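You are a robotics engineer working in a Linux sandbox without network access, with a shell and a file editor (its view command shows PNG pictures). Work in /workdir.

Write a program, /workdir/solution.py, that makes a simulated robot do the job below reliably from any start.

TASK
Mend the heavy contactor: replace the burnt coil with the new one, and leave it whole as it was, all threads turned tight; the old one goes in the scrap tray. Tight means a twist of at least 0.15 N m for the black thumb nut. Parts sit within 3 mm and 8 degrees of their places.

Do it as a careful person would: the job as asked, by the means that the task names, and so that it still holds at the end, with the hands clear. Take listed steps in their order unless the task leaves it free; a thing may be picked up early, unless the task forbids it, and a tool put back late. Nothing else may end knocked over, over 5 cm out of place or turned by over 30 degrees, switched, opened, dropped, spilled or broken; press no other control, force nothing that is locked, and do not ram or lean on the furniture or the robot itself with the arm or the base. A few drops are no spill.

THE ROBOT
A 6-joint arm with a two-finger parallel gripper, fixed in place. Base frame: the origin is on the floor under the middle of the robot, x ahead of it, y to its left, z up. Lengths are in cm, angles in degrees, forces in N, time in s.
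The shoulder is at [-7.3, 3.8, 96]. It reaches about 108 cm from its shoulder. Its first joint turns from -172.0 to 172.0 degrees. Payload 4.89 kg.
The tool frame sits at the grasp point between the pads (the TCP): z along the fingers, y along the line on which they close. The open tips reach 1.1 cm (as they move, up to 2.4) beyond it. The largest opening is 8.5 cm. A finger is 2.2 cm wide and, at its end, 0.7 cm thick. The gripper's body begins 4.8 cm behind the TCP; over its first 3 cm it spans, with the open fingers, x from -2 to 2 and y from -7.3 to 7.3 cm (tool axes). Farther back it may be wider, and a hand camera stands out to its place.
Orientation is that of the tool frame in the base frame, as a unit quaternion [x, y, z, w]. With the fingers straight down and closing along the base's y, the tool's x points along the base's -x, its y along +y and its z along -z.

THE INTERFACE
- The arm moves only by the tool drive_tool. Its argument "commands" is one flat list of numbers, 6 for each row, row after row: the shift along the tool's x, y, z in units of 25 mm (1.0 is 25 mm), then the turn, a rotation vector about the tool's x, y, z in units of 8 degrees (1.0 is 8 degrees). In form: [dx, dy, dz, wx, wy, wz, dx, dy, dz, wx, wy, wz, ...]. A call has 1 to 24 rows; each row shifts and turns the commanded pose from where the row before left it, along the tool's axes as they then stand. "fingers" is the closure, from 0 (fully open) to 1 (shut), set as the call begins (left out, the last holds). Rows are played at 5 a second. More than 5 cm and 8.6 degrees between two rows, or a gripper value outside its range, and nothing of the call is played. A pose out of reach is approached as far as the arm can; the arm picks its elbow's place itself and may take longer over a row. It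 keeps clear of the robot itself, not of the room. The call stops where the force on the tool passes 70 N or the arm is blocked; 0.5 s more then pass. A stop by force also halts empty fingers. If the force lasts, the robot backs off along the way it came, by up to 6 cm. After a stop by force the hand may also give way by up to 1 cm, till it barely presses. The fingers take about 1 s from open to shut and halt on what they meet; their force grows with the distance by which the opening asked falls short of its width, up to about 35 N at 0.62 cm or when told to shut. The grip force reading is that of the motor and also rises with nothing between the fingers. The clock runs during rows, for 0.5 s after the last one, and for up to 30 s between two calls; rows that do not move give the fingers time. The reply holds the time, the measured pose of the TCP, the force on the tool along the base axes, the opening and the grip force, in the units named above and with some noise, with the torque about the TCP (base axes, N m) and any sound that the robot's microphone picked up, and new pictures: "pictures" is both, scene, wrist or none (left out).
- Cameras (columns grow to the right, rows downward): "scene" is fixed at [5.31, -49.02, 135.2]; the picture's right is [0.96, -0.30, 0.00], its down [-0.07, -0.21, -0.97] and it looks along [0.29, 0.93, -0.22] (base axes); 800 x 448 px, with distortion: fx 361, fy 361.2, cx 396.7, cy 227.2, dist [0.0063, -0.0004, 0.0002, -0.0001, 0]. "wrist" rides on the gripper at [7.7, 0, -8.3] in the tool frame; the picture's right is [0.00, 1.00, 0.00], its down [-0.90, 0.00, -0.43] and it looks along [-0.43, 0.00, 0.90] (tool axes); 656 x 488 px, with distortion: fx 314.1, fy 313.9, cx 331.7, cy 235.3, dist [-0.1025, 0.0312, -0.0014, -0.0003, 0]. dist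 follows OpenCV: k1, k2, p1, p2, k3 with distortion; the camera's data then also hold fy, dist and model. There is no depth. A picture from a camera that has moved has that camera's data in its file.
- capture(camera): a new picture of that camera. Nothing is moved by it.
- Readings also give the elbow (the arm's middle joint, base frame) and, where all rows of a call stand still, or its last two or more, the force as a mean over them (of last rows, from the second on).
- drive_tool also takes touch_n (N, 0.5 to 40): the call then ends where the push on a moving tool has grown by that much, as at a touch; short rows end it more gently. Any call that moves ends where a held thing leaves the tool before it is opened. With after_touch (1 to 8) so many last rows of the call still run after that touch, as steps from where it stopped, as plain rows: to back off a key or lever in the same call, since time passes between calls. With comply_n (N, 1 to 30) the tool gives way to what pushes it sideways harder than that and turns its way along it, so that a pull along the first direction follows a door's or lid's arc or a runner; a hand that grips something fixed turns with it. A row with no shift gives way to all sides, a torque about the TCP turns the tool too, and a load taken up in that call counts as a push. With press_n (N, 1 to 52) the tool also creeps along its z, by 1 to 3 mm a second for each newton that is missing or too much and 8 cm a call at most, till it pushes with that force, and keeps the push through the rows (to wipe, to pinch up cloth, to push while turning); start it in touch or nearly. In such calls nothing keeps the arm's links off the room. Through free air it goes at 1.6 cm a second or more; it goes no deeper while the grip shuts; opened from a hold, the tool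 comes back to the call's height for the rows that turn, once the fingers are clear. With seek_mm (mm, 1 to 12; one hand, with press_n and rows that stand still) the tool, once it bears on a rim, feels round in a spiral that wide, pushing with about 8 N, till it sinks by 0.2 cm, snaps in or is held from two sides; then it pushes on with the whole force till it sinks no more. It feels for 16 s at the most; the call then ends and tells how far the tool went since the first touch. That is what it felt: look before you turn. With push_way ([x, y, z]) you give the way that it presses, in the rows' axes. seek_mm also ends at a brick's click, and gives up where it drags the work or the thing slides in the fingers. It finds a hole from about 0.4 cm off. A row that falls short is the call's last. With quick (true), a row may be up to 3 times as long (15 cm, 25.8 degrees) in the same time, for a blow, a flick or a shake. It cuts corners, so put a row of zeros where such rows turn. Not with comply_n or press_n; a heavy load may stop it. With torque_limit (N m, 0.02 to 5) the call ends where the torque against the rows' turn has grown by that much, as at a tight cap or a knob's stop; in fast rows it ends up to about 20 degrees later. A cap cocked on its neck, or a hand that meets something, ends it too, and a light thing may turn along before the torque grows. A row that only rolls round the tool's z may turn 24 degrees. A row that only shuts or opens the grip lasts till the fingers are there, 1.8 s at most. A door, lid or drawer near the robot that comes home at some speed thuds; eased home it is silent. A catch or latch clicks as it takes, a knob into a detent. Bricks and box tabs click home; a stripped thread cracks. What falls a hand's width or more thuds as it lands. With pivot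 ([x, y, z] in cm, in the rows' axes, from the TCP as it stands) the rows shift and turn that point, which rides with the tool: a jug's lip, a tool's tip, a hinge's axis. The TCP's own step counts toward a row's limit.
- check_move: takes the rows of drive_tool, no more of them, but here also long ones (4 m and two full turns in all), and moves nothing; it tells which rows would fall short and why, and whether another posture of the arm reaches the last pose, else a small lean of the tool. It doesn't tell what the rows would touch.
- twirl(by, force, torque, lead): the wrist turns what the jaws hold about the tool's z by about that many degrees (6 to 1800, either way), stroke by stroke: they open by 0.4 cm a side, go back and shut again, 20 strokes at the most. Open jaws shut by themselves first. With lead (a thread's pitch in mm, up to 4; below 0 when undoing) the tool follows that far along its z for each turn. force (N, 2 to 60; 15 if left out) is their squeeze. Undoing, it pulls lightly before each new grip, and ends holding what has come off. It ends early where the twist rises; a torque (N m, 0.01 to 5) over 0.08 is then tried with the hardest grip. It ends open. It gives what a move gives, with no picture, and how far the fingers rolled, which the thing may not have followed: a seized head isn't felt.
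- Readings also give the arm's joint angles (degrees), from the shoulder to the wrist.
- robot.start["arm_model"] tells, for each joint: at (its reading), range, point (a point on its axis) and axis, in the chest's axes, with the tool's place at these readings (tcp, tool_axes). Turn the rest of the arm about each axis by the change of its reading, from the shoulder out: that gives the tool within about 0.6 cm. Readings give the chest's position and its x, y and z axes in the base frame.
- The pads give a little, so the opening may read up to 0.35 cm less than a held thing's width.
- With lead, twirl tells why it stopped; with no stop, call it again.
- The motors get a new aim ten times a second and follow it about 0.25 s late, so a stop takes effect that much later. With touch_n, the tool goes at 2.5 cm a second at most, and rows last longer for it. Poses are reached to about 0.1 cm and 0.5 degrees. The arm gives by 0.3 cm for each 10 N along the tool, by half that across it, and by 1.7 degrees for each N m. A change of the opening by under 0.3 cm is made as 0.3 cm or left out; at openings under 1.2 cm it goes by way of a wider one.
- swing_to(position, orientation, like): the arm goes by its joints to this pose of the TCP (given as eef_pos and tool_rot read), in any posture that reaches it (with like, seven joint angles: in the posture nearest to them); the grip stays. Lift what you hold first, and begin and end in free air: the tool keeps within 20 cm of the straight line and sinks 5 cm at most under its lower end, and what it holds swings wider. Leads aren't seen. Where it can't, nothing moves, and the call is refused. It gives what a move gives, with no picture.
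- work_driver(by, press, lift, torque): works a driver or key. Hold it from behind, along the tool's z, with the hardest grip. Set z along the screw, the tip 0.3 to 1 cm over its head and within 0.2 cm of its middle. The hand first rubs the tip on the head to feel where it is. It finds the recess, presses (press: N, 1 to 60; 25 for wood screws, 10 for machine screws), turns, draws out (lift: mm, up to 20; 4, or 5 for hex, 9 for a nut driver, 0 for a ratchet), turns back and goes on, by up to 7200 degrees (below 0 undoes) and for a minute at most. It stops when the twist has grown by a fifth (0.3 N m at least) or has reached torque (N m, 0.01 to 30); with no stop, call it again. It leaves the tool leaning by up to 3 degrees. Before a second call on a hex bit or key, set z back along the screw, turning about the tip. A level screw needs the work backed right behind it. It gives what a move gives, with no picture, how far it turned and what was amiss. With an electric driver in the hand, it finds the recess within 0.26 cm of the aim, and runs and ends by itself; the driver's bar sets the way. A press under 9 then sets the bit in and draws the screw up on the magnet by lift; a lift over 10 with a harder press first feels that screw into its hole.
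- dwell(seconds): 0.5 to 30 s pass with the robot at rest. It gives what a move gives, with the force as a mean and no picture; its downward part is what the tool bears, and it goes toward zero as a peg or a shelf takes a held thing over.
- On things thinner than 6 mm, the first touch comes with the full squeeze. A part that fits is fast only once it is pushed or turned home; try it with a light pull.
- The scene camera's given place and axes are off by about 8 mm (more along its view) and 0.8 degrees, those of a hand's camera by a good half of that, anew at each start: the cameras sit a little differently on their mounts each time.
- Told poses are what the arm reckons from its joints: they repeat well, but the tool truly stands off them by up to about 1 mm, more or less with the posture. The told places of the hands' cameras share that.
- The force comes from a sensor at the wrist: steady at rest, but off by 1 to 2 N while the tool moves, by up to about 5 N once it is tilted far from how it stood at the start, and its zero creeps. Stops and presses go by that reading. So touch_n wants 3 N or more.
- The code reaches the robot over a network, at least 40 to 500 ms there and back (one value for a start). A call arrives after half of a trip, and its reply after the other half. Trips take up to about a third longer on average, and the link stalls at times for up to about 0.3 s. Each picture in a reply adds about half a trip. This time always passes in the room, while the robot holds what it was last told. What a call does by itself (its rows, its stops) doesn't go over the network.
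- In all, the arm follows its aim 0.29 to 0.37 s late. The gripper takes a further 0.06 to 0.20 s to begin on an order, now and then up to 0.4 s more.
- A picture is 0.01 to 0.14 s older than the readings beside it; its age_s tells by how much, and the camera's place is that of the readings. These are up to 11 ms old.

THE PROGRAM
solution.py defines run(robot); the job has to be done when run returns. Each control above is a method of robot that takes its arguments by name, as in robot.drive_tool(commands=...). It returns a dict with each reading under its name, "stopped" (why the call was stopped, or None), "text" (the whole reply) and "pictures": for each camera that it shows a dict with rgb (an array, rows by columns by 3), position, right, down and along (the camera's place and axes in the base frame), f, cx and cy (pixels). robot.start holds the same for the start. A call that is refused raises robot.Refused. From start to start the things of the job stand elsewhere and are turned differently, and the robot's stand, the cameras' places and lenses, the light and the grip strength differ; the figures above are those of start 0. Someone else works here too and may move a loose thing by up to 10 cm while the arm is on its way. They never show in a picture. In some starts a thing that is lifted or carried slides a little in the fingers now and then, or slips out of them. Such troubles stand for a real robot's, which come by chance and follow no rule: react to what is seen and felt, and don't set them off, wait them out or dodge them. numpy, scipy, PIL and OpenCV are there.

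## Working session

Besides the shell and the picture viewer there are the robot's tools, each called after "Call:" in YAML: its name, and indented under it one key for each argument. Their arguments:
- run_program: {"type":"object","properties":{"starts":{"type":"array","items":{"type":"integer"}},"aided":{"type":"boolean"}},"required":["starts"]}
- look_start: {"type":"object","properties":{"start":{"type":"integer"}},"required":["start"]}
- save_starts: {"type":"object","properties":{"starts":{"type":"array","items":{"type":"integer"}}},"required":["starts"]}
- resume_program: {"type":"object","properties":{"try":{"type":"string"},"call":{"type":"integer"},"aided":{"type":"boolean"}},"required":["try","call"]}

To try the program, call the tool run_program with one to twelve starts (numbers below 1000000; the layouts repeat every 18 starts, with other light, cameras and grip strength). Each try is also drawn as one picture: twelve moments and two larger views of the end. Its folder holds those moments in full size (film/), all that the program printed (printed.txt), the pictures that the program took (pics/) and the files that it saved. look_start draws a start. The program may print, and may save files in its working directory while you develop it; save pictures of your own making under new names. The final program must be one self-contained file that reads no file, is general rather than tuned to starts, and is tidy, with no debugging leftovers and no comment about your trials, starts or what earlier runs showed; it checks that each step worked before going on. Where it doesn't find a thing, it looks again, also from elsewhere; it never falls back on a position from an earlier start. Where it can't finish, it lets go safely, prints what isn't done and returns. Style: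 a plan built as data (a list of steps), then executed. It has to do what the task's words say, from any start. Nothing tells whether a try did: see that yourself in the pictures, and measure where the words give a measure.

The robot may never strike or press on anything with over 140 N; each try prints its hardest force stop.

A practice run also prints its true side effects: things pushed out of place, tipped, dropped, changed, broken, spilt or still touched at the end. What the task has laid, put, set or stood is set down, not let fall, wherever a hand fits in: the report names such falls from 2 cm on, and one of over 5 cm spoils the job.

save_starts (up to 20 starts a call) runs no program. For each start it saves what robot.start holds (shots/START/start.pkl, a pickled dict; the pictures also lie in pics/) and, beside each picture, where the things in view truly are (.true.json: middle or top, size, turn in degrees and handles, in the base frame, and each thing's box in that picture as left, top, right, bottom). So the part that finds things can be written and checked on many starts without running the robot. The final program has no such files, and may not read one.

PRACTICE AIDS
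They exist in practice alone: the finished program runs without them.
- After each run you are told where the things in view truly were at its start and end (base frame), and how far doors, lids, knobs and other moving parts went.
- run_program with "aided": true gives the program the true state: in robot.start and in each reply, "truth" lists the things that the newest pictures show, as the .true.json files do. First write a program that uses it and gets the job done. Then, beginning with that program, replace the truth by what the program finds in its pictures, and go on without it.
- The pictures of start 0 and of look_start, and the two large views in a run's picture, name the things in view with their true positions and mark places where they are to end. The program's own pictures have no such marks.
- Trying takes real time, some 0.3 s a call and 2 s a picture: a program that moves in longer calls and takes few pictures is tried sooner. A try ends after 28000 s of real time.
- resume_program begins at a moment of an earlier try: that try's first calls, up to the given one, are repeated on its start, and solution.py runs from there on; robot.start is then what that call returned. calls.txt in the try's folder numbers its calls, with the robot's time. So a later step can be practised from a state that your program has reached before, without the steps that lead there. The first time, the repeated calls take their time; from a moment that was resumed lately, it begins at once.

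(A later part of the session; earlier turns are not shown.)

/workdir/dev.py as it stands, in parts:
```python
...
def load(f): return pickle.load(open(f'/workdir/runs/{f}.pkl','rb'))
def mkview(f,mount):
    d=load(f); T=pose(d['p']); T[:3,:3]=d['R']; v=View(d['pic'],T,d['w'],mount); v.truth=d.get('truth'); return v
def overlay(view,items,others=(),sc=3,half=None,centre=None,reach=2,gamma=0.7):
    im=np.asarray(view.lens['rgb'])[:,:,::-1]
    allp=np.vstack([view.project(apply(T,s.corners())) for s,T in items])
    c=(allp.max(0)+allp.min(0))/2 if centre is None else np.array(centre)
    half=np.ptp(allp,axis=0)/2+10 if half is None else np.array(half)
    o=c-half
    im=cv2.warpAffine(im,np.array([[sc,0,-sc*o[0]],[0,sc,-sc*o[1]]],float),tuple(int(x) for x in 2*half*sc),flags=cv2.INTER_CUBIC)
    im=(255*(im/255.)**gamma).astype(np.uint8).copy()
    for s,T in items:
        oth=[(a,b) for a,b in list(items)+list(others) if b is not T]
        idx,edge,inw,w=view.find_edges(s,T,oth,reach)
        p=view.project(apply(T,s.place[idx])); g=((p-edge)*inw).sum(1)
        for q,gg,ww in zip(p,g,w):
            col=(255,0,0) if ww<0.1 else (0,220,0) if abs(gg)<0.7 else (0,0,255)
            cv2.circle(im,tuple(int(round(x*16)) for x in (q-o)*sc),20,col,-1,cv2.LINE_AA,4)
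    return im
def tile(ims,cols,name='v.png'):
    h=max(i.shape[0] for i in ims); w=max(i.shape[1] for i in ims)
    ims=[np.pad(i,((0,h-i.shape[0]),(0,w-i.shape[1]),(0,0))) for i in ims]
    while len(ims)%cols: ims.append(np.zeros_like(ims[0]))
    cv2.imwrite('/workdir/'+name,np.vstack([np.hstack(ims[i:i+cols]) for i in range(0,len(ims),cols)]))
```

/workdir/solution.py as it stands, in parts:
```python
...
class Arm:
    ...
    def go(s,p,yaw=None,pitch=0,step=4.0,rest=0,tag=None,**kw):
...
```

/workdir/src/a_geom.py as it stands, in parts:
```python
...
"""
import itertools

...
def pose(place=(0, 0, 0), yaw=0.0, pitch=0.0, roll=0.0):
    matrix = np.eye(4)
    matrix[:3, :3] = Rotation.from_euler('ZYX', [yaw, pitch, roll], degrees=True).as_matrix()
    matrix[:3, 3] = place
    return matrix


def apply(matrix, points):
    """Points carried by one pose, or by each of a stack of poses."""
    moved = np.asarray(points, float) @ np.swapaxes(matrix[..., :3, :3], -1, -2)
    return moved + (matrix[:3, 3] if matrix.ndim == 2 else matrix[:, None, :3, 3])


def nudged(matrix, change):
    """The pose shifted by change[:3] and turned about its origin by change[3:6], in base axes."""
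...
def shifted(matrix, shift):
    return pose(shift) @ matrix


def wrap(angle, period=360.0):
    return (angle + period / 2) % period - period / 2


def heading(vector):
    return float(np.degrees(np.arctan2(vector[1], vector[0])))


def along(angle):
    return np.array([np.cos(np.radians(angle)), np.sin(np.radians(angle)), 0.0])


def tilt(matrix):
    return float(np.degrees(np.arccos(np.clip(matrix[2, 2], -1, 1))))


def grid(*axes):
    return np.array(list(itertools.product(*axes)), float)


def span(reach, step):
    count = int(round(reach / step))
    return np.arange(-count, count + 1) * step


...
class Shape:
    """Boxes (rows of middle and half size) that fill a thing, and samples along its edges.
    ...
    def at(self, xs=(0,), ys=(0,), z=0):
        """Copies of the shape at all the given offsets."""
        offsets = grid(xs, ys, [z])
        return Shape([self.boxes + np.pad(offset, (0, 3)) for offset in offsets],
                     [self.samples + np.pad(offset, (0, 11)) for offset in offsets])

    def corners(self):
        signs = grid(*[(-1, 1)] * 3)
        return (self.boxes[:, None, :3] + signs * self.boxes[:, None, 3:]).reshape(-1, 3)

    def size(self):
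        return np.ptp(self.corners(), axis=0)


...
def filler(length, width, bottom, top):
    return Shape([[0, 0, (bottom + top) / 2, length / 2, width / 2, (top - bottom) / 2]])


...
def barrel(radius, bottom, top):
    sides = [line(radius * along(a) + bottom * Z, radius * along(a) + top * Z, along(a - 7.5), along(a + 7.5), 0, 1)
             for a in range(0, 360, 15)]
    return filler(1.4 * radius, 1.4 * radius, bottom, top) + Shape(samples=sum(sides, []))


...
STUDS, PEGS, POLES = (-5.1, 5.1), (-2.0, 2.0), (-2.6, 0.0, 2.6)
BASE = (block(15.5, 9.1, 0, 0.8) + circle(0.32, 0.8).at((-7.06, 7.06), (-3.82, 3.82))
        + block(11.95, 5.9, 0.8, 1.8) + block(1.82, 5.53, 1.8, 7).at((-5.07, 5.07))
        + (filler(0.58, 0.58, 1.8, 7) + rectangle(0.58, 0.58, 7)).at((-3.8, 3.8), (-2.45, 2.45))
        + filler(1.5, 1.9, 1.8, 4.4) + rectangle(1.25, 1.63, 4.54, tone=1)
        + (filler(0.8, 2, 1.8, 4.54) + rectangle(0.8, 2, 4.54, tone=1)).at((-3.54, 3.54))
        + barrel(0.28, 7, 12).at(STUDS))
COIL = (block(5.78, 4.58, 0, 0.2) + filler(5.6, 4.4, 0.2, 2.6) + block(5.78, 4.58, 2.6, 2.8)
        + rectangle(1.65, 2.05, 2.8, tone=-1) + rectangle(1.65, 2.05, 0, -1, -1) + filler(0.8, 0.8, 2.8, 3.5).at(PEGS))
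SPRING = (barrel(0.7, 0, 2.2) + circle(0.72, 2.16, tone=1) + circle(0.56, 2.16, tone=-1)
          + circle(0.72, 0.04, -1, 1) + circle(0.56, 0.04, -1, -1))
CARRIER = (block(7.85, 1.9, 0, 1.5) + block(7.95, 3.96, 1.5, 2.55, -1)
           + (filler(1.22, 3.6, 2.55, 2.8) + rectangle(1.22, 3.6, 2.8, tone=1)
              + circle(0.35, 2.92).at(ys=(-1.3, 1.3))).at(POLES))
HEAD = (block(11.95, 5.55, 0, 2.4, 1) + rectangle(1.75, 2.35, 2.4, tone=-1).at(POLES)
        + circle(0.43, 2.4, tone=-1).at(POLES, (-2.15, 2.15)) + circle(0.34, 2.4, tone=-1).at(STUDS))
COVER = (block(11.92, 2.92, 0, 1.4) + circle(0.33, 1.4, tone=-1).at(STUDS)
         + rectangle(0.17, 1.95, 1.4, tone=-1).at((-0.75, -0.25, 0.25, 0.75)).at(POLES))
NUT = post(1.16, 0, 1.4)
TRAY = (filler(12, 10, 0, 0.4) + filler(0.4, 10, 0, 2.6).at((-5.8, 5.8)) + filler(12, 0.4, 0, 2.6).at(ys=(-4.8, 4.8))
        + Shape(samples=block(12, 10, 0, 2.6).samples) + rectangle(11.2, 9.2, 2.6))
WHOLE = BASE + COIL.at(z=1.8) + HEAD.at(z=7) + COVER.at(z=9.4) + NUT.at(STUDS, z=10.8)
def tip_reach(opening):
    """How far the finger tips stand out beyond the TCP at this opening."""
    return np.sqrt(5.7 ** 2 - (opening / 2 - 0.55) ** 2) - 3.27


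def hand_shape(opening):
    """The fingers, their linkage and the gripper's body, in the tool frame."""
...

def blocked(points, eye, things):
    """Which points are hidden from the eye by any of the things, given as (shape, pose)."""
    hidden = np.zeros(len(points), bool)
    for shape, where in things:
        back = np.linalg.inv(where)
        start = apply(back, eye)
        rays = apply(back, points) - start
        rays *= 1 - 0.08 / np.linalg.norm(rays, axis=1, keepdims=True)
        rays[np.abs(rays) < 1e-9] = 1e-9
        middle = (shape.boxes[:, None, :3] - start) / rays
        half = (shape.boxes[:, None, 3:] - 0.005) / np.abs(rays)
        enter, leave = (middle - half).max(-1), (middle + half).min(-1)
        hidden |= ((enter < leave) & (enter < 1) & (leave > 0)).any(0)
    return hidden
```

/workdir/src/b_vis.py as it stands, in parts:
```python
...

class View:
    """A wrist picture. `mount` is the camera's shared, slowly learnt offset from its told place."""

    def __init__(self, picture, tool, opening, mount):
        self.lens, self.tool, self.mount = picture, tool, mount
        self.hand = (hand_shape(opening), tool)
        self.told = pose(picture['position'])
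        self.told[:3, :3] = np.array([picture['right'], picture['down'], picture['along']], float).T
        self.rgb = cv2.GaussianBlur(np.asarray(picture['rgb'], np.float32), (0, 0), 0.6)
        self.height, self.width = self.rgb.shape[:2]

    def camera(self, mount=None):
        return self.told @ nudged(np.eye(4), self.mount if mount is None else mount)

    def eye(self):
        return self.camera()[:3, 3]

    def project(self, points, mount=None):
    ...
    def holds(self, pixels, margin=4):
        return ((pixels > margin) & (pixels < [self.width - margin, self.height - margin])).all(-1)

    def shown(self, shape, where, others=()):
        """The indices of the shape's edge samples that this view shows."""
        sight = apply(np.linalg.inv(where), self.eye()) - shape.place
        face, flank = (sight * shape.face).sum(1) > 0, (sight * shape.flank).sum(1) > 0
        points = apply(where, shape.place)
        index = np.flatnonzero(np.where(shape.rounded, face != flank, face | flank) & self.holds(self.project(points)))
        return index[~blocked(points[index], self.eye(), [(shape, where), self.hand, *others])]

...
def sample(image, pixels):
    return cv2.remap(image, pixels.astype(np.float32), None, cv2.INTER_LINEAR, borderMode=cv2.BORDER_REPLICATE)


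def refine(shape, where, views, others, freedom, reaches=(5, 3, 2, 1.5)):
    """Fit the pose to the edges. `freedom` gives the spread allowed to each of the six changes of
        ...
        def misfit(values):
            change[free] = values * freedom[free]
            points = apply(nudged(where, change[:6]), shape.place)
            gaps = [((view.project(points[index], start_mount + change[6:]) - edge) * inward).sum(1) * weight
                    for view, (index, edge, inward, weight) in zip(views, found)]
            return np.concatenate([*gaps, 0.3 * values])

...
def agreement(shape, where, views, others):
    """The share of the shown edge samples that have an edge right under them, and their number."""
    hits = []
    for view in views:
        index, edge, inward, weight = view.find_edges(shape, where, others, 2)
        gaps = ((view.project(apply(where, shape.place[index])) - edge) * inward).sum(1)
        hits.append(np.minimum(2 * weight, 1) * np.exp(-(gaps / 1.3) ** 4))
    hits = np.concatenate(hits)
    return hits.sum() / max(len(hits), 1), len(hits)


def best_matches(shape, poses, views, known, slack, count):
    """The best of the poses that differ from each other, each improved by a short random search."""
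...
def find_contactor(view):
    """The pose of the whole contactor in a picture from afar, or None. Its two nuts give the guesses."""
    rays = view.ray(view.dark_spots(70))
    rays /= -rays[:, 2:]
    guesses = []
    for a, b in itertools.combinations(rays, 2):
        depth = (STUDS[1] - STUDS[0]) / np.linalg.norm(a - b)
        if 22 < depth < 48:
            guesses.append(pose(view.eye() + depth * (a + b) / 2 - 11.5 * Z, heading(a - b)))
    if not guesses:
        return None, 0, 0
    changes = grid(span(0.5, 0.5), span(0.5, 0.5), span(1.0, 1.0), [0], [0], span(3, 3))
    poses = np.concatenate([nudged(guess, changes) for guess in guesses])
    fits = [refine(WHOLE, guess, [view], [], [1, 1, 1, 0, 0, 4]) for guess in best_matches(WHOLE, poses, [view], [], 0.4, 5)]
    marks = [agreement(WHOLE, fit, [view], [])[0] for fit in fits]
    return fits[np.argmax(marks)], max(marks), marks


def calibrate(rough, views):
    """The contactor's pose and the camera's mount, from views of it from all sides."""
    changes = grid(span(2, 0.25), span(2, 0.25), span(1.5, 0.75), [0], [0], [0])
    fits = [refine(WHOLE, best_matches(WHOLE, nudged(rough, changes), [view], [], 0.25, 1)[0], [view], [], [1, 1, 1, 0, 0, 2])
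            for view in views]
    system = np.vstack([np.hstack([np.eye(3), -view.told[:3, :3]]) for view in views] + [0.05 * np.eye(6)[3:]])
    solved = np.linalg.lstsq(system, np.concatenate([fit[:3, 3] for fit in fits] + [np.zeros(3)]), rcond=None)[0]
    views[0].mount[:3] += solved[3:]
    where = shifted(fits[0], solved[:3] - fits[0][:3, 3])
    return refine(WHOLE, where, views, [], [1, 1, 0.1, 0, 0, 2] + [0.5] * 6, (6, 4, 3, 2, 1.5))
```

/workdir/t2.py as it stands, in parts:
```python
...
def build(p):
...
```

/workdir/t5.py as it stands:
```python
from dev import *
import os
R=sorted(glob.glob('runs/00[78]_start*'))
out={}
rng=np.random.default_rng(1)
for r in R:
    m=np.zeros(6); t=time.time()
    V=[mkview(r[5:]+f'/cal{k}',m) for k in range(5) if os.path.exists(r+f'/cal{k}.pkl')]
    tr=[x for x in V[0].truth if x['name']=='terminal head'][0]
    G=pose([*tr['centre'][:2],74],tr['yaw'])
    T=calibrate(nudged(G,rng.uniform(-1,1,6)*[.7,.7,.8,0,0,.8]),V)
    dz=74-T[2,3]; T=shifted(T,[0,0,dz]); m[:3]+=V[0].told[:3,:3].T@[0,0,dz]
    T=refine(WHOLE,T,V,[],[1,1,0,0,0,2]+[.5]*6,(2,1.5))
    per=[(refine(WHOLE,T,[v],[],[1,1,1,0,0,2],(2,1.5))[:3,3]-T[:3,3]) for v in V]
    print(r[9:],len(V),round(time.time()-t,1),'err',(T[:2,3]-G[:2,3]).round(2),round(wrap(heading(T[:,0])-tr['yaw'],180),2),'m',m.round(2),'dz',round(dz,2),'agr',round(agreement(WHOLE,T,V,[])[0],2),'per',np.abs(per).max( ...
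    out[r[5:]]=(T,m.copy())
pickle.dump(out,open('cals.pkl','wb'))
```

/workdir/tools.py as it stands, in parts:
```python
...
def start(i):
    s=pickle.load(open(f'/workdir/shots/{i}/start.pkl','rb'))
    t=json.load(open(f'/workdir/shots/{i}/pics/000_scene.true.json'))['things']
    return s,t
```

```bash
cd /workdir
python3 - <<'EOF'
s=open('/workdir/src/b_vis.py').read()
s=s.replace('''        self.told = pose(picture['position'])
        self.told[:3, :3] = np.array([picture['right'], picture['down'], picture['along']], float).T
''','''        self.told = pose(apply(tool, CAMERA_PLACE))
        self.told[:3, :3] = Rotation.from_matrix(np.array([picture[k] for k in ('right', 'down', 'along')]).T).as_matrix()
''').replace("class View:","CAMERA_PLACE = (7.7, 0, -8.3)\n\n\nclass View:")
s=s.replace("[1, 1, 0.1, 0, 0, 2] + [0.5] * 6","[1, 1, 0, 0, 0, 2] + [0.5] * 6")
open('/workdir/src/b_vis.py','w').write(s)
EOF
python3 t5.py | cut -c1-150 | head -8
cat > t7.py <<'EOF'
from dev import *
cals=pickle.load(open('cals.pkl','rb'))
ims=[]
for r,(T,m) in cals.items():
    v=mkview(r+'/cal0',m)
    U,Vv=np.meshgrid(np.arange(-32,36,0.25),np.arange(22,-24,-0.25)); P=apply(T,np.stack([U,Vv,0*U],-1))
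    col=sample(cv2.GaussianBlur(v.rgb,(0,0),1.5),v.project(P))
    ring=(np.maximum(abs(U)-7.8,abs(Vv)-4.6)>2)&(np.maximum(abs(U)-7.8,abs(Vv)-4.6)<6)&(Vv<3)
    L=np.log(col+8); ref=np.median(L[ring],0); D=L-ref
    a=D[...,0]-D[...,1]; b=D[...,1]-D[...,2]; l=D.mean(-1)
    wood=(Vv>-17)&(Vv<-8)&(U>-18)&(U<-9)|(Vv>-4)&(Vv<5)&(U>-18)&(U<-12)
    green=(U<-23)&(U>-28)&(abs(Vv)<8); leaf=(Vv>19)&(abs(U-1)<2)
    f=lambda k:np.array([np.median(x[k]) for x in (a,b,l)]).round(2)
    print(r[9:],(np.exp(ref)-8).round(),'wood',np.array([np.percentile(x[wood],[2,98]) for x in (a,b,l)]).round(2).tolist(),'green',f(green),'leaf',f(leaf))
    ims.append(np.hstack([col[:,:,::-1].astype(np.uint8),np.clip(128+np.stack([b*600,l*150,a*600],-1),0,255).astype(np.uint8)]))
tile(ims[:15],3)
EOF
python3 t7.py | sed 's/000000[0-9]*//g; s/99999[0-9]*//g'
```

```text
start1 4 1.5 err [0.04 0.14] -1.34 m [ 0.79  0.16 -0.24 -0.06 -0.5   0.77] dz 0.32 agr 0.89 per [0.014 0.006 0.058]
start10 5 1.7 err [ 0.01 -0.07] -0.06 m [-0.23  0.27  0.48  0.39  0.38  0.19] dz -0.35 agr 0.88 per [0.024 0.021 0.072]
start11 5 1.7 err [0.03 0.02] 0.06 m [-0.79 -0.03  0.51  0.06 -0.08 -0.08] dz -0.46 agr 0.84 per [0.018 0.034 0.045]
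start14 5 1.7 err [0.02 0.02] 0.04 m [-0.32 -0.05 -1.03 -0.57 -0.56  0.07] dz 0.98 agr 0.88 per [0.021 0.033 0.051]
start2 4 1.4 err [-0.01  0.06] 0.1 m [-0.24 -0.27 -0.86 -0.39  0.15 -0.05] dz 0.7 agr 0.85 per [0.026 0.009 0.145]
start3 5 1.7 err [0.06 0.02] 0.34 m [-0.45 -0.05 -0.56  0.1   0.1   0.06] dz 0.43 agr 0.84 per [0.015 0.019 0.073]
start7 5 1.7 err [-0.01  0.02] -0.92 m [-0.1   0.39 -0.31 -0.06  0.1   1.35] dz 0.5 agr 0.89 per [0.013 0.008 0.072]
start9 5 1.7 err [-0.04  0.04] -0.7 m [ 0.2  -0.29 -0.07  0.2  -0.34  1.05] dz -0.03 agr 0.84 per [0.015 0.016 0.088]
1 [199. 180. 153.] wood [[-0.01, 0.02], [-0.01, 0.03], [-0.08, 0.09]] green [-0.23 -0.07  0.19] leaf [ 0.    0.03 -0.11]
10 [177. 148. 119.] wood [[-0.01, 0.02], [-0.01, 0.03], [-0.09, 0.09]] green [-0.24 -0.09  0.18] leaf [ 0.02  0.04 -0.14]
11 [179. 145. 112.] wood [[-0.01, 0.03], [-0.01, 0.04], [-0.09, 0.08]] green [-0.24 -0.1   0.17] leaf [ 0.03  0.07 -0.15]
14 [153. 126.  99.] wood [[-0.01, 0.02], [-0.01, 0.05], [-0.14, 0.08]] green [-0.25 -0.1   0.13] leaf [ 0.03  0.09 -0.34]
2 [171. 153. 125.] wood [[-0.01, 0.02], [-0.01, 0.03], [-0.08, 0.1]] green [-0.23 -0.09  0.18] leaf [-0.1  -0.12  0.28]
3 [140. 118.  85.] wood [[-0.01, 0.02], [-0.01, 0.03], [-0.05, 0.11]] green [-0.24 -0.1   0.23] leaf [-0.03 -0.02 -0.09]
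7 [172. 141. 107.] wood [[-0.01, 0.03], [-0.01, 0.05], [-0.13, 0.08]] green [-0.24 -0.09  0.17] leaf [ 0.01  0.05 -0.1 ]
9 [166. 139. 110.] wood [[-0.01, 0.02], [-0.01, 0.03], [-0.06, 0.09]] green [-0.24 -0.09  0.17] leaf [ 0.01  0.05 -0.17]
18 [176. 151. 126.] wood [[-0.01, 0.02], [-0.02, 0.03], [-0.03, 0.13]] green [-0.24 -0.09  0.22] leaf [-0.05 -0.06 -0.13]
23 [201. 161. 114.] wood [[-0.01, 0.01], [-0.02, 0.02], [-0.05, 0.1]] green [-0.23 -0.1   0.23] leaf [-0.1  -0.15  0.28]
24 [175. 151. 127.] wood [[-0.01, 0.02], [-0.01, 0.04], [-0.1, 0.07]] green [-0.24 -0.08  0.16] leaf [ 0.01  0.04 -0.05]
26 [155. 138. 110.] wood [[-0.01, 0.02], [-0.01, 0.03], [-0.07, 0.1]] green [-0.24 -0.09  0.21] leaf [ 0.02  0.05 -0.15]
29 [215. 180. 140.] wood [[-0.01, 0.02], [-0.01, 0.03], [-0.06, 0.08]] green [-0.23 -0.08  0.18] leaf [ 0.02  0.04 -0.17]
30 [206. 171. 133.] wood [[-0.01, 0.02], [-0.01, 0.04], [-0.08, 0.08]] green [-0.23 -0.08  0.18] leaf [ 0.01  0.04 -0.16]
31 [152. 121.  94.] wood [[-0.03, 0.01], [-0.02, 0.03], [-0.03, 0.13]] green [-0.27 -0.1   0.23] leaf [-0.    0.04 -0.05]
33 [207. 169. 132.] wood [[-0.01, 0.02], [-0.01, 0.03], [-0.06, 0.1]] green [-0.24 -0.1   0.22] leaf [-0.11 -0.14  0.32]
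35 [162. 126.  92.] wood [[-0.01, 0.02], [-0.02, 0.03], [-0.05, 0.1]] green [-0.24 -0.1   0.2 ] leaf [ 0.02  0.05 -0.13]
38 [190. 167. 139.] wood [[-0.01, 0.01], [-0.01, 0.03], [-0.07, 0.09]] green [-0.24 -0.08  0.14] leaf [-0.11 -0.12  0.25]
43 [135. 115.  92.] wood [[-0.02, 0.02], [-0.01, 0.04], [-0.1, 0.08]] green [-0.26 -0.09  0.17] leaf [ 0.01  0.05 -0.13]
47 [177. 152. 122.] wood [[-0.0, 0.03], [-0.0, 0.04], [-0.09, 0.07]] green [-0.23 -0.08  0.13] leaf [ 0.01  0.04 -0.14]
```

View /workdir/v.png

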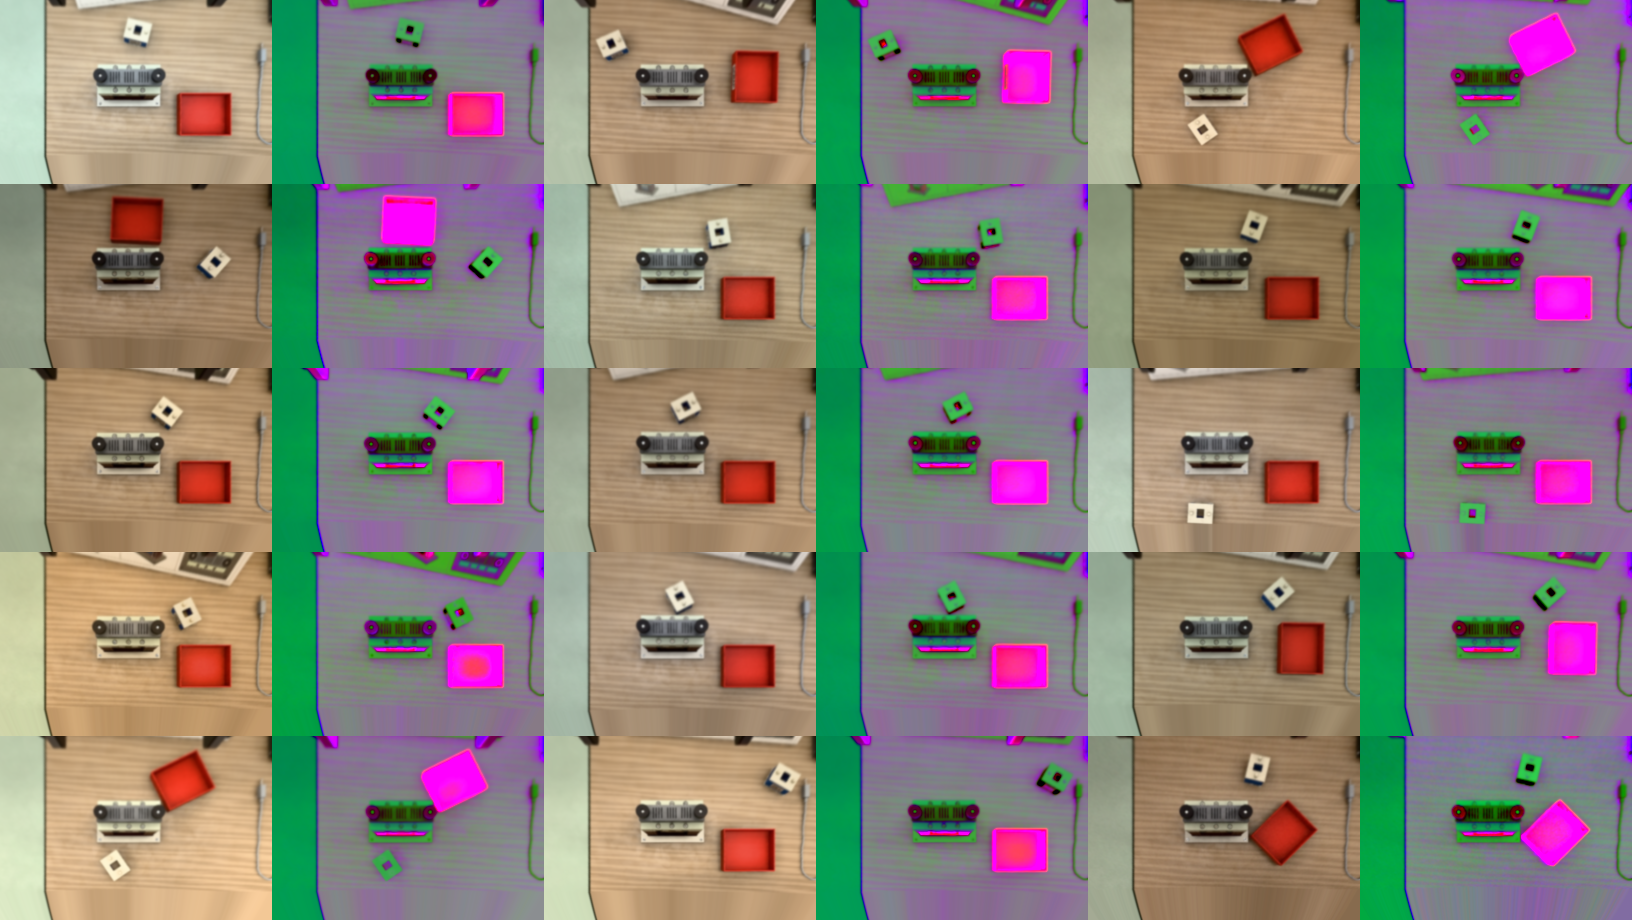

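```bash
cd /workdir && python3 - <<'EOF'
import pickle,json,numpy as np,glob
for i in range(18):
    s=pickle.load(open(f'shots/{i}/start.pkl','rb')); p=s['pictures']['scene']
    T=[]
    for f in glob.glob(f'shots/{i}/pics/*.true.json'): T+=json.load(open(f))['things']
    h=[t for t in T if t['name'] in('terminal head','arc cover','burnt coil')]
    c=np.array(h[0]['centre'])[:2]-[6,0] if h else np.array([np.nan]*2)
    e=np.array(p['position']);a=np.array(p['along']); q=e+a*(85-e[2])/a[2]
    b=lambda v:round(float(np.degrees(np.arctan2(v[1],v[0]))))if np.isfinite(v[0]) else None
    print(i,'contactor',b(c),round(float(np.linalg.norm(c)),1),'start',b(np.array(s['eef_pos'])[:2]-[6,0]),round(float(np.linalg.norm(np.array(s['eef_pos'])[:2]-[6,0]))),s['eef_pos'][2],'scene',e.round(),b(a),b((e+100*a)[:2]-[6,0]))
EOF
```

```text
0 contactor 40 80.0 start 88 56 105.13 scene [  5. -49. 135.] 73 58
1 contactor -35 81.1 start -34 39 108.16 scene [  5.  64. 135.] -101 -121
2 contactor 16 70.6 start 29 59 108.89 scene [  6. -50. 135.] 20 -12
3 contactor 24 74.7 start 62 55 105.57 scene [  6. -64. 135.] 32 -8
4 contactor 36 75.7 start 27 58 108.34 scene [  6. -65. 151.] 29 -14
5 contactor 36 75.7 start -4 47 111.94 scene [ 22. -49. 135.] 57 16
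6 contactor 59 77.0 start 95 49 113.37 scene [ 40. -49. 151.] 64 16
7 contactor -11 59.0 start -11 50 107.88 scene [  6. -49. 135.] 35 3
8 contactor -57 71.4 start -41 51 112.46 scene [  5. -50. 150.] 46 -28
9 contactor -14 65.0 start -23 48 105.86 scene [ 23.  50. 151.] -15 14
10 contactor -45 74.7 start -74 53 113.48 scene [  6. -65. 135.] -25 -53
11 contactor 77 65.7 start 104 59 113.56 scene [ 40. -49. 135.] 81 42
12 contactor 57 61.2 start 98 57 107.54 scene [ 41. -64. 151.] 48 5
13 contactor 69 70.7 start 61 61 103.72 scene [ 22. -49. 151.] 109 111
14 contactor 44 74.8 start 87 63 106.02 scene [  5. -49. 135.] 97 106
15 contactor -28 65.8 start -3 57 113.84 scene [  6. -65. 151.] 2 -34
16 contactor 9 61.9 start 12 58 108.37 scene [ 22. -49. 135.] 96 81
17 contactor 13 64.5 start 27 39 110.27 scene [  6. -49. 135.] 55 28
```

```bash
cd /workdir && python3 - <<'EOF'
s=open('src/a_geom.py').read()
s=s.replace('''    return filler(1.4 * radius, 1.4 * radius, bottom, top) + Shape(samples=sum(sides, []))
''','''    core = [filler(a * radius, b * radius, bottom, top) for a, b in ((1.9, 0.6), (1.4, 1.4), (0.6, 1.9))]
    return sum(core, Shape(samples=sum(sides, [])))
''')
s=s.replace('''    def corners(self):
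        signs = grid(*[(-1, 1)] * 3)
        return (self.boxes[:, None, :3] + signs * self.boxes[:, None, 3:]).reshape(-1, 3)

    def size(self):
        return np.ptp(self.corners(), axis=0)
''','''    def skin(self, step):
        """Points on the faces of the boxes, at most `step` apart."""
        points = []
        for box in self.boxes:
            lattice = grid(*[np.linspace(-1, 1, int(2 * half / step) + 2) for half in box[3:]])
            points.append(box[:3] + box[3:] * lattice[np.abs(lattice).max(1) == 1])
        return np.vstack(points)
''')
s=s.replace('''def blocked(points''','''WRIST = (filler(7.4, 7.4, -18, -8) + filler(4.5, 4.6, -12, -8.8).at([4.3]) + filler(4.2, 4.6, -11.5, -7.2).at([8.6]))


@functools.lru_cache(None)
def hand_points(opening):
    """Points on the hand, wrist and camera in the tool frame, and the room that each should have."""
    points = np.vstack([hand_shape(opening).skin(1.0), WRIST.skin(1.5)])
    return points, np.interp(tip_reach(opening) - points[:, 2], [0, 2, 4], [0.18, 0.25, 0.8])


def gaps(points, things):
    """Each point's distance from the nearest of the things, given as (shape, pose); below 0 inside."""
    gap = np.full(len(points), 5.0)
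    for shape, where in things:
        local = apply(np.linalg.inv(where), points)
        near = np.flatnonzero((np.abs(local) < (np.abs(shape.boxes[:, :3]) + shape.boxes[:, 3:]).max(0) + 5).all(1))
        beyond = np.abs(local[near, None] - shape.boxes[:, :3]) - shape.boxes[:, 3:]
        distance = np.linalg.norm(np.maximum(beyond, 0), axis=2) + np.minimum(beyond.max(2), 0)
        gap[near] = np.minimum(gap[near], distance.min(1))
    return gap


def blocked(points''').replace("import itertools","import functools\nimport itertools")
open('src/a_geom.py','w').write(s)

s=open('src/b_vis.py').read()
s=s.replace("        return None, 0, 0\n","        return None\n").replace("    return fits[np.argmax(marks)], max(marks), marks\n","    return fits[np.argmax(marks)] if max(marks) > 0.62 else None\n")
s=s.replace("gaps = [(","misses = [(").replace("[*gaps, 0.3","[*misses, 0.3").replace("        gaps = ((view","        misses = ((view").replace("(gaps / 1.3)","(misses / 1.3)")
s+='''class BenchMap:
    """Where the bench top around the contactor is bare, in the contactor's frame."""

    CELL, CORNER, COUNT = 0.5, np.array([-36.0, -28.0]), (145, 105)

    def __init__(self, frame, views, things):
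        self.frame = frame
        self.cells = np.pad(self.CORNER + self.CELL * grid(*map(range, self.COUNT)), ((0, 0), (0, 1)))
        points = apply(frame, self.cells)
        gap = gaps(points + 0.3 * Z, things)
        bare = np.zeros(len(points), bool)
        for view in views:
            pixels = view.project(points)
            shown = view.holds(pixels) & ~blocked(points, view.eye(), [view.hand, *things])
            colour = np.log(sample(cv2.GaussianBlur(view.rgb, (0, 0), 1.5), pixels[None])[0] + 8)
            red, green, blue = (colour - np.median(colour[shown & (gap > 2) & (gap < 5)], axis=0)).T
            bare |= shown & (np.abs(red - green) < 0.06) & (np.abs(green - blue - 0.03) < 0.09) & (np.abs(green + 0.15) < 0.5)
        bare = np.uint8(bare | (gap < 2)).reshape(self.COUNT)
        self.to_rim = self.signed_distance(bare)
        standing = np.uint8((bare == 0) & (self.cells[:, 1] > 5).reshape(self.COUNT))
        self.to_standing = self.signed_distance(1 - cv2.morphologyEx(standing, cv2.MORPH_OPEN, np.ones((4, 4))))

    def signed_distance(self, mask):
        return self.CELL * (cv2.distanceTransform(mask, cv2.DIST_L2, 5) - cv2.distanceTransform(1 - mask, cv2.DIST_L2, 5))

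    def read(self, layer, points):
        """A layer's values under points given in the base frame."""
        local = (points - self.frame[:3, 3]) @ self.frame[:3, :2]
        index = np.clip(np.int32(np.round((local - self.CORNER) / self.CELL)), 0, np.array(self.COUNT) - 1)
        return np.reshape(layer, self.COUNT)[index[..., 0], index[..., 1]]


'''
open('src/b_vis.py','w').write(s)
s=open('dev.py').read().replace("s.corners()","s.skin(9)")
open('dev.py','w').write(s)
EOF
cat > src/c_arm.py <<'EOF'
# --------------------------------------------------------------------------------------------- arm

FULL_OPENING = 8.5


class Unfinished(Exception):
    """The job cannot go on."""


def pointing_down(place, yaw, pitch=0.0):
    """A tool pose with the fingers down and the camera looking along `yaw`; `pitch` lowers the camera."""
    return pose(place, yaw, 180 - pitch)


def lean_and_yaw(tool):
    """A tool pose as a turn about the vertical and then a lean (a level rotation vector)."""
    axis = np.cross(-Z, tool[:3, 2])
    lean = axis / max(np.linalg.norm(axis), 1e-9) * np.degrees(np.arctan2(np.linalg.norm(axis), -tool[2, 2]))
    return lean, heading(Rotation.from_rotvec(-lean, degrees=True).apply(-tool[:3, 0]))


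class Arm:
    """Drives the tool along lists of poses and keeps track of the pose last commanded."""

    def __init__(self, robot):
        self.robot, self.mount = robot, np.zeros(6)
        model = robot.start['arm_model']
        points, axes = np.array(model['point']), np.array(model['axis'])
        self.shoulder = points[0] + robot.start['chest position']
        self.stretch = sum(np.linalg.norm(np.cross(points[a] - points[b], axes[1])) for a, b in ((1, 3), (3, 4)))
        self.side_offset = (points[6] - points[0]) @ axes[1]
        self.wrist_length = abs((points[6] - points[4]) @ axes[5])
        self.tool_length = abs((model['tcp'] - points[5]) @ axes[6])
        self.note(robot.start)
        self.aim = self.tool

    def note(self, reply):
        self.reply, self.opening = reply, reply['gripper_width']
        self.tool = pose(reply['eef_pos'])
        self.tool[:3, :3] = Rotation.from_quat(reply['tool_rot']).as_matrix()

    def posture(self, tool):
        """For a tool pose: the first and last joints' angles, the reach to spare, and the wrist's joints."""
        outer = tool[:3, 3] - self.tool_length * tool[:3, 2]
        out = outer - self.shoulder
        first = heading(out) - np.degrees(np.arcsin(min(1, self.side_offset / np.hypot(*out[:2]))))
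        link = np.cross(tool[:3, 2], along(first + 90))
        link /= np.linalg.norm(link)
        inner = outer - self.wrist_length * link
        spare = self.stretch - np.hypot((inner - self.shoulder) @ along(first), inner[2] - self.shoulder[2])
        return first, heading([-link @ tool[:3, 0], link @ tool[:3, 1]]), spare, np.array([outer, inner])

    def glide(self, start, end, step=4.0):
        """Poses from start to end, turning the way that the last joint's range allows."""
        (lean, yaw), (end_lean, end_yaw) = lean_and_yaw(start), lean_and_yaw(end)
        (first, last, *_), (end_first, end_last, *_) = self.posture(start), self.posture(end)
        turn = end_first - end_last - first + last
        turn += wrap(end_yaw - yaw - turn)
        shift = end[:3, 3] - start[:3, 3]
        count = int(max(np.linalg.norm(shift) / step, (abs(turn) + np.linalg.norm(end_lean - lean)) / 8)) + 1
        return [nudged(pointing_down(start[:3, 3], yaw + share * turn), [*(share * shift), *(lean + share * (end_lean - lean))])
                for share in np.arange(1, count + 1) / count]

    def follow(self, path, look=False, **options):
        """Drive through the poses; tells whether the tool got to the last one."""
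        path = [self.aim, *path] + [path[-1]] * (2 if look else 0)
        changes = [np.linalg.inv(a) @ b for a, b in zip(path, path[1:])]
        rows = [[*(c[:3, 3] / 2.5), *(Rotation.from_matrix(c[:3, :3]).as_rotvec(degrees=True) / 8)] for c in changes]
        for first in range(0, len(rows), 24):
            pictures = 'wrist' if look and first + 24 >= len(rows) else 'none'
            self.note(self.robot.drive_tool(commands=np.ravel(rows[first:first + 24]).tolist(), pictures=pictures, **options))
            if self.reply['stopped']:
                break
        error = self.tool[:3, 3] - path[-1][:3, 3]
        if self.reply['stopped'] or np.linalg.norm(error) > 1.0:
            nearest = min(path, key=lambda p: np.linalg.norm(p[:3, 3] - self.tool[:3, 3]))
            on_line = "row's line" in (self.reply['stopped'] or '')
            self.aim = shifted(nearest, (self.tool[2, 3] - nearest[2, 3]) * Z) if on_line else self.tool
            return False
        self.aim = path[-1]
        if look and np.linalg.norm(self.reply['wrist_force']) < 4:
            twist = Rotation.from_matrix(self.tool[:3, :3] @ self.aim[:3, :3].T).as_rotvec(degrees=True)
            self.aim = nudged(self.aim, 0.2 * np.concatenate([error, twist]))
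        return True

    def move(self, end, step=4.0, **options):
        return self.follow(self.glide(self.aim, end, step), **options)

    def rise(self, height, step=2.0, **options):
        return self.move(shifted(self.aim, height * Z), step, **options)

    def set_fingers(self, opening, pictures='none'):
        self.note(self.robot.drive_tool(commands=[0.0] * 6, fingers=closure(opening), pictures=pictures))

    def twirl(self, **options):
        self.note(self.robot.twirl(**options))
        self.aim = self.tool

    def view(self):
        """The view that came with the last reply, or else a new one."""
        if 'wrist' not in (self.reply.get('pictures') or {}):
            self.note(self.robot.drive_tool(commands=[0.0] * 6, pictures='wrist'))
        return View(self.reply['pictures']['wrist'], self.tool, self.opening, self.mount)


def closure(opening):
    return float(np.clip(1 - opening / FULL_OPENING, 0, 1))


EOF
cat > src/d_job.py <<'EOF'
# --------------------------------------------------------------------------------------------- job

NUT_START = 0.6         # how far above its seat a nut rests on the start of the thread
NUT_TORQUE = 0.25       # N m
THREAD_PITCH = 1.0      # mm
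TRAVEL_HEIGHT = 14.0    # of the finger tips over the bench, clear of the studs
SEEN = 0.55             # share of a model's edges that must be found in a picture
ATTEMPTS = 8

# Views of the contactor: the TCP's place in its frame and the way that the camera looks.
FAR_VIEWS = [((-10, -3, 26), 90), ((12, -3, 26), 90), ((12, 1, 26), -90), ((-10, 1, 26), -90)]
NEAR_VIEWS = [((0, 1, 19), -90), ((0, 0, 19), 0), ((0, -1, 19), 90), ((0, 0, 19), 180)]
SEAT_WIGGLE = [(0, 0), (0.09, 0), (-0.09, 0), (0, 0.09), (0, -0.09), (0.14, 0.14), (-0.14, -0.14), (0.14, -0.14), (-0.14, 0.14)]

Grasp = collections.namedtuple('Grasp', 'tool width opening target goal')


class Part:
    """A loose thing. `seat` is its place in the contactor; `turns` are the turns that leave it looking the same."""

    def __init__(self, shape, size, seat=None, turns=(0,)):
        self.shape, self.size, self.seat, self.turns = shape, np.array(size), seat, turns
        self.round = len(turns) > 2
        self.skin = shape.skin(0.7)
        self.pose = self.last_pose = None
        self.doubtful = False

    def middle(self, where):
        return apply(where, self.size[2] / 2 * Z)

    def bottom(self, where):
        return apply(where, self.skin)[..., 2].min(-1)

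    def placed(self, where):
        self.pose, self.doubtful = where, False
        self.last_pose = self.last_pose if where is None else where


def make_parts():
    any_turn = tuple(range(0, 360, 45))
    return {
        'left nut': Part(NUT, (2.4, 2.4, 1.4), (STUDS[0], 0, 10.8), any_turn),
        'right nut': Part(NUT, (2.4, 2.4, 1.4), (STUDS[1], 0, 10.8), any_turn),
        'arc cover': Part(COVER, (12, 3, 1.4), (0, 0, 9.4)),
        'terminal head': Part(HEAD, (12, 5.6, 2.4), (0, 0, 7.0)),
        'magnet carrier': Part(CARRIER, (8, 4, 2.8), (0, 0, 5.4)),
        'left spring': Part(SPRING, (1.5, 1.5, 2.2), (PEGS[0], 0, 4.6), any_turn),
        'right spring': Part(SPRING, (1.5, 1.5, 2.2), (PEGS[1], 0, 4.6), any_turn),
        'burnt coil': Part(COIL, (5.8, 4.6, 2.8), (0, 0, 1.8), (0, 180)),
        'new coil': Part(COIL, (5.8, 4.6, 2.8), (0, 0, 1.8), (0, 180)),
        'scrap tray': Part(TRAY, (12, 10, 2.6), None, (0, 180)),
    }


class Job:
    def __init__(self, robot):
        self.arm = Arm(robot)
        self.parts = make_parts()
        self.tray = self.parts['scrap tray']
        self.frame = self.bench = None
        self.load = self.hold = self.grip_width = None      # the part in the hand, its pose there, its width

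    # ---- what is where

    def things(self, *but):
        placed = [part for part in self.parts.values() if part.pose is not None and part not in but]
        return [(BASE, self.frame)] + [(part.shape, part.pose) for part in placed]

    def level(self):
        return self.frame[2, 3]

    def over(self, place, yaw):
        return self.frame @ pointing_down(place, yaw)

    def seat(self, part):
        return self.frame @ pose(part.seat)

    def is_seated(self, part, where, rise=0.25):
        if part.seat is None:
            return False
        error = np.linalg.inv(self.seat(part)) @ where
        rise += NUT_START if part.shape is NUT else 0
        return (np.hypot(*error[:2, 3]) < 0.3 and -0.3 < error[2, 3] < rise and tilt(error) < 6
                and (part.round or abs(wrap(heading(error[:, 0]), 180)) < 6))

    def has_arrived(self, part, goal):
        if goal == 'seat':
            return self.is_seated(part, part.pose)
        height = part.bottom(part.pose) - self.level()
        if goal == 'tray':
            inside = np.abs(apply(np.linalg.inv(self.tray.pose) @ part.pose, part.skin)[:, :2]) < self.tray.size[:2] / 2
            return inside.all() and height < 0.8 and min(wrap(tilt(part.pose), 90) ** 2, 99) < 64
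        return tilt(part.pose) < 5 and height < 0.25 and gaps(apply(part.pose, part.skin), self.things(part)).min() > 0.9

    # ---- looking

    def look(self, target=None, opening=None):
        """Go there, if asked to, and take a view. Parts that it shows to have gone are marked doubtful."""
        if target is not None:
            self.travel(target, opening)
        view = self.arm.view()
        held = [(self.load.shape, view.tool @ self.hold)] if self.load else []
        for part in self.parts.values() if self.bench else ():
            if part.pose is not None and part.pose[2, 3] < self.level() + 1 and np.linalg.norm(part.pose[:3, 3] - view.eye()) < 32:
                share, count = agreement(part.shape, part.pose, [view], self.things(part) + held)
                part.doubtful |= share < 0.25 and count > 0.8 * len(view.shown(part.shape, part.pose, [], True)) > 0
        return view

    def fit_near(self, part, guess, views, reach):
        """The part's best pose near the guess, at the same height, and its share of edges found."""
        others = self.things(part)
        turn = 0 if part.round and tilt(guess) < 10 else 1
        poses = nudged(guess, grid(span(reach, 0.15), span(reach, 0.15), [0], [0], [0], span(turn * 6 * reach, 2.0)))
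        free = 1 if tilt(guess) > 5 or part.bottom(guess) > self.level() + 0.2 and not self.is_seated(part, guess) else 0
        fits = [refine(part.shape, start, views, others, [0.3, 0.3, 0.1 * free, free, free, 2 * turn], (4, 2.5, 1.5))
                for start in best_matches(part.shape, poses, views, others, 0.15, 1)]
        return max(((fit, agreement(part.shape, fit, views, others)[0]) for fit in fits), key=lambda pair: pair[1])

    def confirm(self, part, view, guess, reach, enough=SEEN):
        where, share = self.fit_near(part, guess, [view], reach)
        part.placed(where if share > enough else None)
        return share > enough

    def vantage(self, point, count):
        """The best tool poses for close views of a point, from different sides."""
        height = max(point[2] + 9, self.level() + TRAVEL_HEIGHT + 1)
        poses = [pointing_down([*point[:2], height] + back * along(yaw), yaw) for back in (0, -4)
                 for yaw in heading(self.frame[:, 0]) + np.arange(0, 360, 45)]
        chosen = []
        for _ in range(count):
            def cost(tool):
                alike = sum(1 + tool[:3, 0] @ other[:3, 0] for other in chosen)
                hidden = blocked(point + grid(*[(-1, 1)] * 2, [0.5]), apply(tool, CAMERA_PLACE), [(BASE, self.frame)]).mean()
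                return self.strain(tool) + self.crowding([tool], FULL_OPENING) + alike + 4 * hidden - 0.3 * tool[:3, 0] @ self.arm.aim[:3, 0]
            chosen.append(min(poses, key=cost))
        return chosen

    def resting(self, part, poses):
        """The poses let down (or lifted) until the part rests on what is under it."""
        points = apply(poses, part.skin[np.argsort(part.skin[:, 2], kind='stable')][::max(1, len(part.skin) // 120)])
        ground = np.zeros(len(self.bench.cells))
        cells = apply(self.frame, self.bench.cells)
        for height in np.arange(0.2, 11, 0.2):
            ground[gaps(cells + (height - 0.1) * Z, self.things(part)) < 0] = height
        lift = (self.bench.read(ground, points) + self.level() - points[..., 2]).max(1)
        poses = poses.copy()
        poses[:, 2, 3] += lift
        return poses

    def guesses(self, part, views, centre, radius, count):
        """Likely poses of the part within the radius, as the views suggest them."""
        cells = apply(self.frame, self.bench.cells)
        wanted = (self.bench.read(self.bench.to_rim, cells) > -3) & (np.linalg.norm((cells - centre)[:, :2], axis=1) < radius)
        wanted &= part.round | (self.bench.cells % 1 == 0).all(1)
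        turns = [0] if part.round else np.arange(0, 180, 7.5)
        poses = np.array([pose(yaw=turn) for turn in turns])
        poses = np.concatenate([pose(cell) @ poses for cell in cells[wanted]])
        poses = self.resting(part, poses)
        starts = best_matches(part.shape, poses, views, self.things(part), 0.3 if part.round else 0.5, 3 * count)
        fits = sorted((self.fit_near(part, start, views, 0.75) for start in starts), key=lambda pair: -pair[1])
        return [fit for fit, share in fits[:count] if share > 0.3]

    def search(self, part):
        """Look for a part, first where it was last, then all over the bench. Tells whether it was found."""
        part.placed(None)
        for radius in (14, 60, 60):
            centre = (self.frame if part.last_pose is None else part.last_pose)[:3, 3]
            spots = self.vantage(centre, 2) if radius < 20 else [self.over(*entry) for entry in FAR_VIEWS]
            views = [self.look(self.within_reach(shifted(spot, (6 if radius < 20 else 0) * Z)), FULL_OPENING) for spot in spots]
            if self.inspect(part, self.guesses(part, views, centre, radius, 3)):
                return True
        return False

    def inspect(self, part, guesses):
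        """Look closely at each guess until one proves to be the part."""
        for guess in guesses:
            views = [self.look(self.within_reach(spot), FULL_OPENING) for spot in self.vantage(part.middle(guess), 2)]
            where, share = self.fit_near(part, guess, views, 1.0)
            if share > SEEN:
                if not part.round and part.last_pose is not None and where[:3, 0] @ part.last_pose[:3, 0] < 0:
                    where = where @ pose(yaw=180)
                part.placed(where)
                return True
        return False

    def catch_up(self, part):
        """Find the part if its place is unknown, and whatever else has been moved."""
        if (part.pose is None or part.doubtful) and not self.search(part):
            raise Unfinished('the part is nowhere to be seen')
        for other in self.parts.values():
            if other.doubtful and not self.search(other):
                other.placed(other.last_pose)

    # ---- getting about

    def strain(self, tool):
        """A cost for poses near the ends of the arm's reach or of its last joint's range."""
        _, last, spare, joints = self.arm.posture(tool)
        return (max(0, 3 - spare) + 200 * (spare < 0.6) + 200 * (abs(last) > 168)
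                + 200 * (joints[:, 2].min() < self.level() + 8))

    def within_reach(self, tool):
        while self.arm.posture(tool)[2] < 1.5:
            tool = shifted(tool, -along(heading(tool[:3, 3] - self.arm.shoulder)))
        return tool

    def crowding(self, tools, opening, but=(), cargo=None):
        """A cost for how near the hand comes to things at these poses; over 50 it touches one.
        `cargo` are more points that ride with the tool."""
        points, room = hand_points(round(float(opening), 1))
        if cargo is not None:
            points, room = np.vstack([points, cargo]), np.pad(room, (0, len(cargo)), constant_values=0.5)
        points, room = apply(np.array(tools), points).reshape(-1, 3), np.tile(room, len(tools))
        height = points[:, 2] - self.level()
        gap = np.minimum(gaps(points, self.things(*but)), height)
        cost = 15 * max(0, (room - gap).max()) + 50 * (gap.min() < 0)
        if self.bench:
            clear = self.bench.read(self.bench.to_standing, points) + 0.15 * height + 99 * (height > 28)
            cost += 3 * max(0, 1 - clear.min())
        return cost

    def route(self, end, opening):
        """The lowest clear way from here to over `end`: the pose to rise to, and the poses from there on."""
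        start, cargo, best = self.arm.aim, None, (np.inf, None, None)
        lowest = max(start[2, 3], end[2, 3], self.level() + TRAVEL_HEIGHT + tip_reach(opening))
        if self.load:
            cargo = apply(self.hold, self.load.skin)
            cargo = np.vstack([cargo, cargo + 0.7 * Z])
            lowest = max(start[2, 3], end[2, 3]) + 1.5
        for extra, manner in itertools.product(np.arange(0, 13.0), ('direct', 'turn first', 'turn last', 'by the middle')):
            cost = 0.3 * extra + (0 if manner == 'direct' else 1.5)
            if cost >= best[0]:
                continue
            first, last = (shifted(tool, (lowest + extra - tool[2, 3]) * Z) for tool in (start, end))
            middle = np.array([*self.frame[:2, 3], lowest + extra])
            stops = {'direct': [], 'turn first': [shifted(last, first[:3, 3] - last[:3, 3])],
                     'turn last': [shifted(first, last[:3, 3] - first[:3, 3])],
                     'by the middle': [shifted(tool, middle - tool[:3, 3]) for tool in (first, last)]}[manner]
            legs = list(zip([first, *stops], [*stops, last]))
            fine = [tool for a, b in legs for tool in self.arm.glide(a, b, 1.0 if self.load else 3.0)]
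            cost += self.crowding(fine, opening, cargo=cargo) + 100 * any(self.arm.posture(tool)[2] < 0.3 for tool in fine)
            if cost < best[0]:
                best = cost, first, [tool for a, b in legs for tool in self.arm.glide(a, b, 3.0 if self.load else 4.5)]
        return best[1:]

    def travel(self, end, opening=None):
        """Take the empty hand to a pose, and a picture there."""
        arm = self.arm
        opening = arm.opening if opening is None else opening
        for _ in range(2):
            first, path = self.route(end, max(opening, arm.opening))
            if first[2, 3] > arm.aim[2, 3] + 2 and arm.aim[2, 3] < self.level() + TRAVEL_HEIGHT:
                arm.move(first, 3.0)
            path = arm.glide(arm.aim, first) + path + [path[-1]] + arm.glide(path[-1], end, 3.0)
            if arm.follow(path, look=True, fingers=closure(opening)):
                return
        raise Unfinished('the arm cannot get to where it should')

    # ---- choosing places and grasps

    def free_spots(self, part, things):
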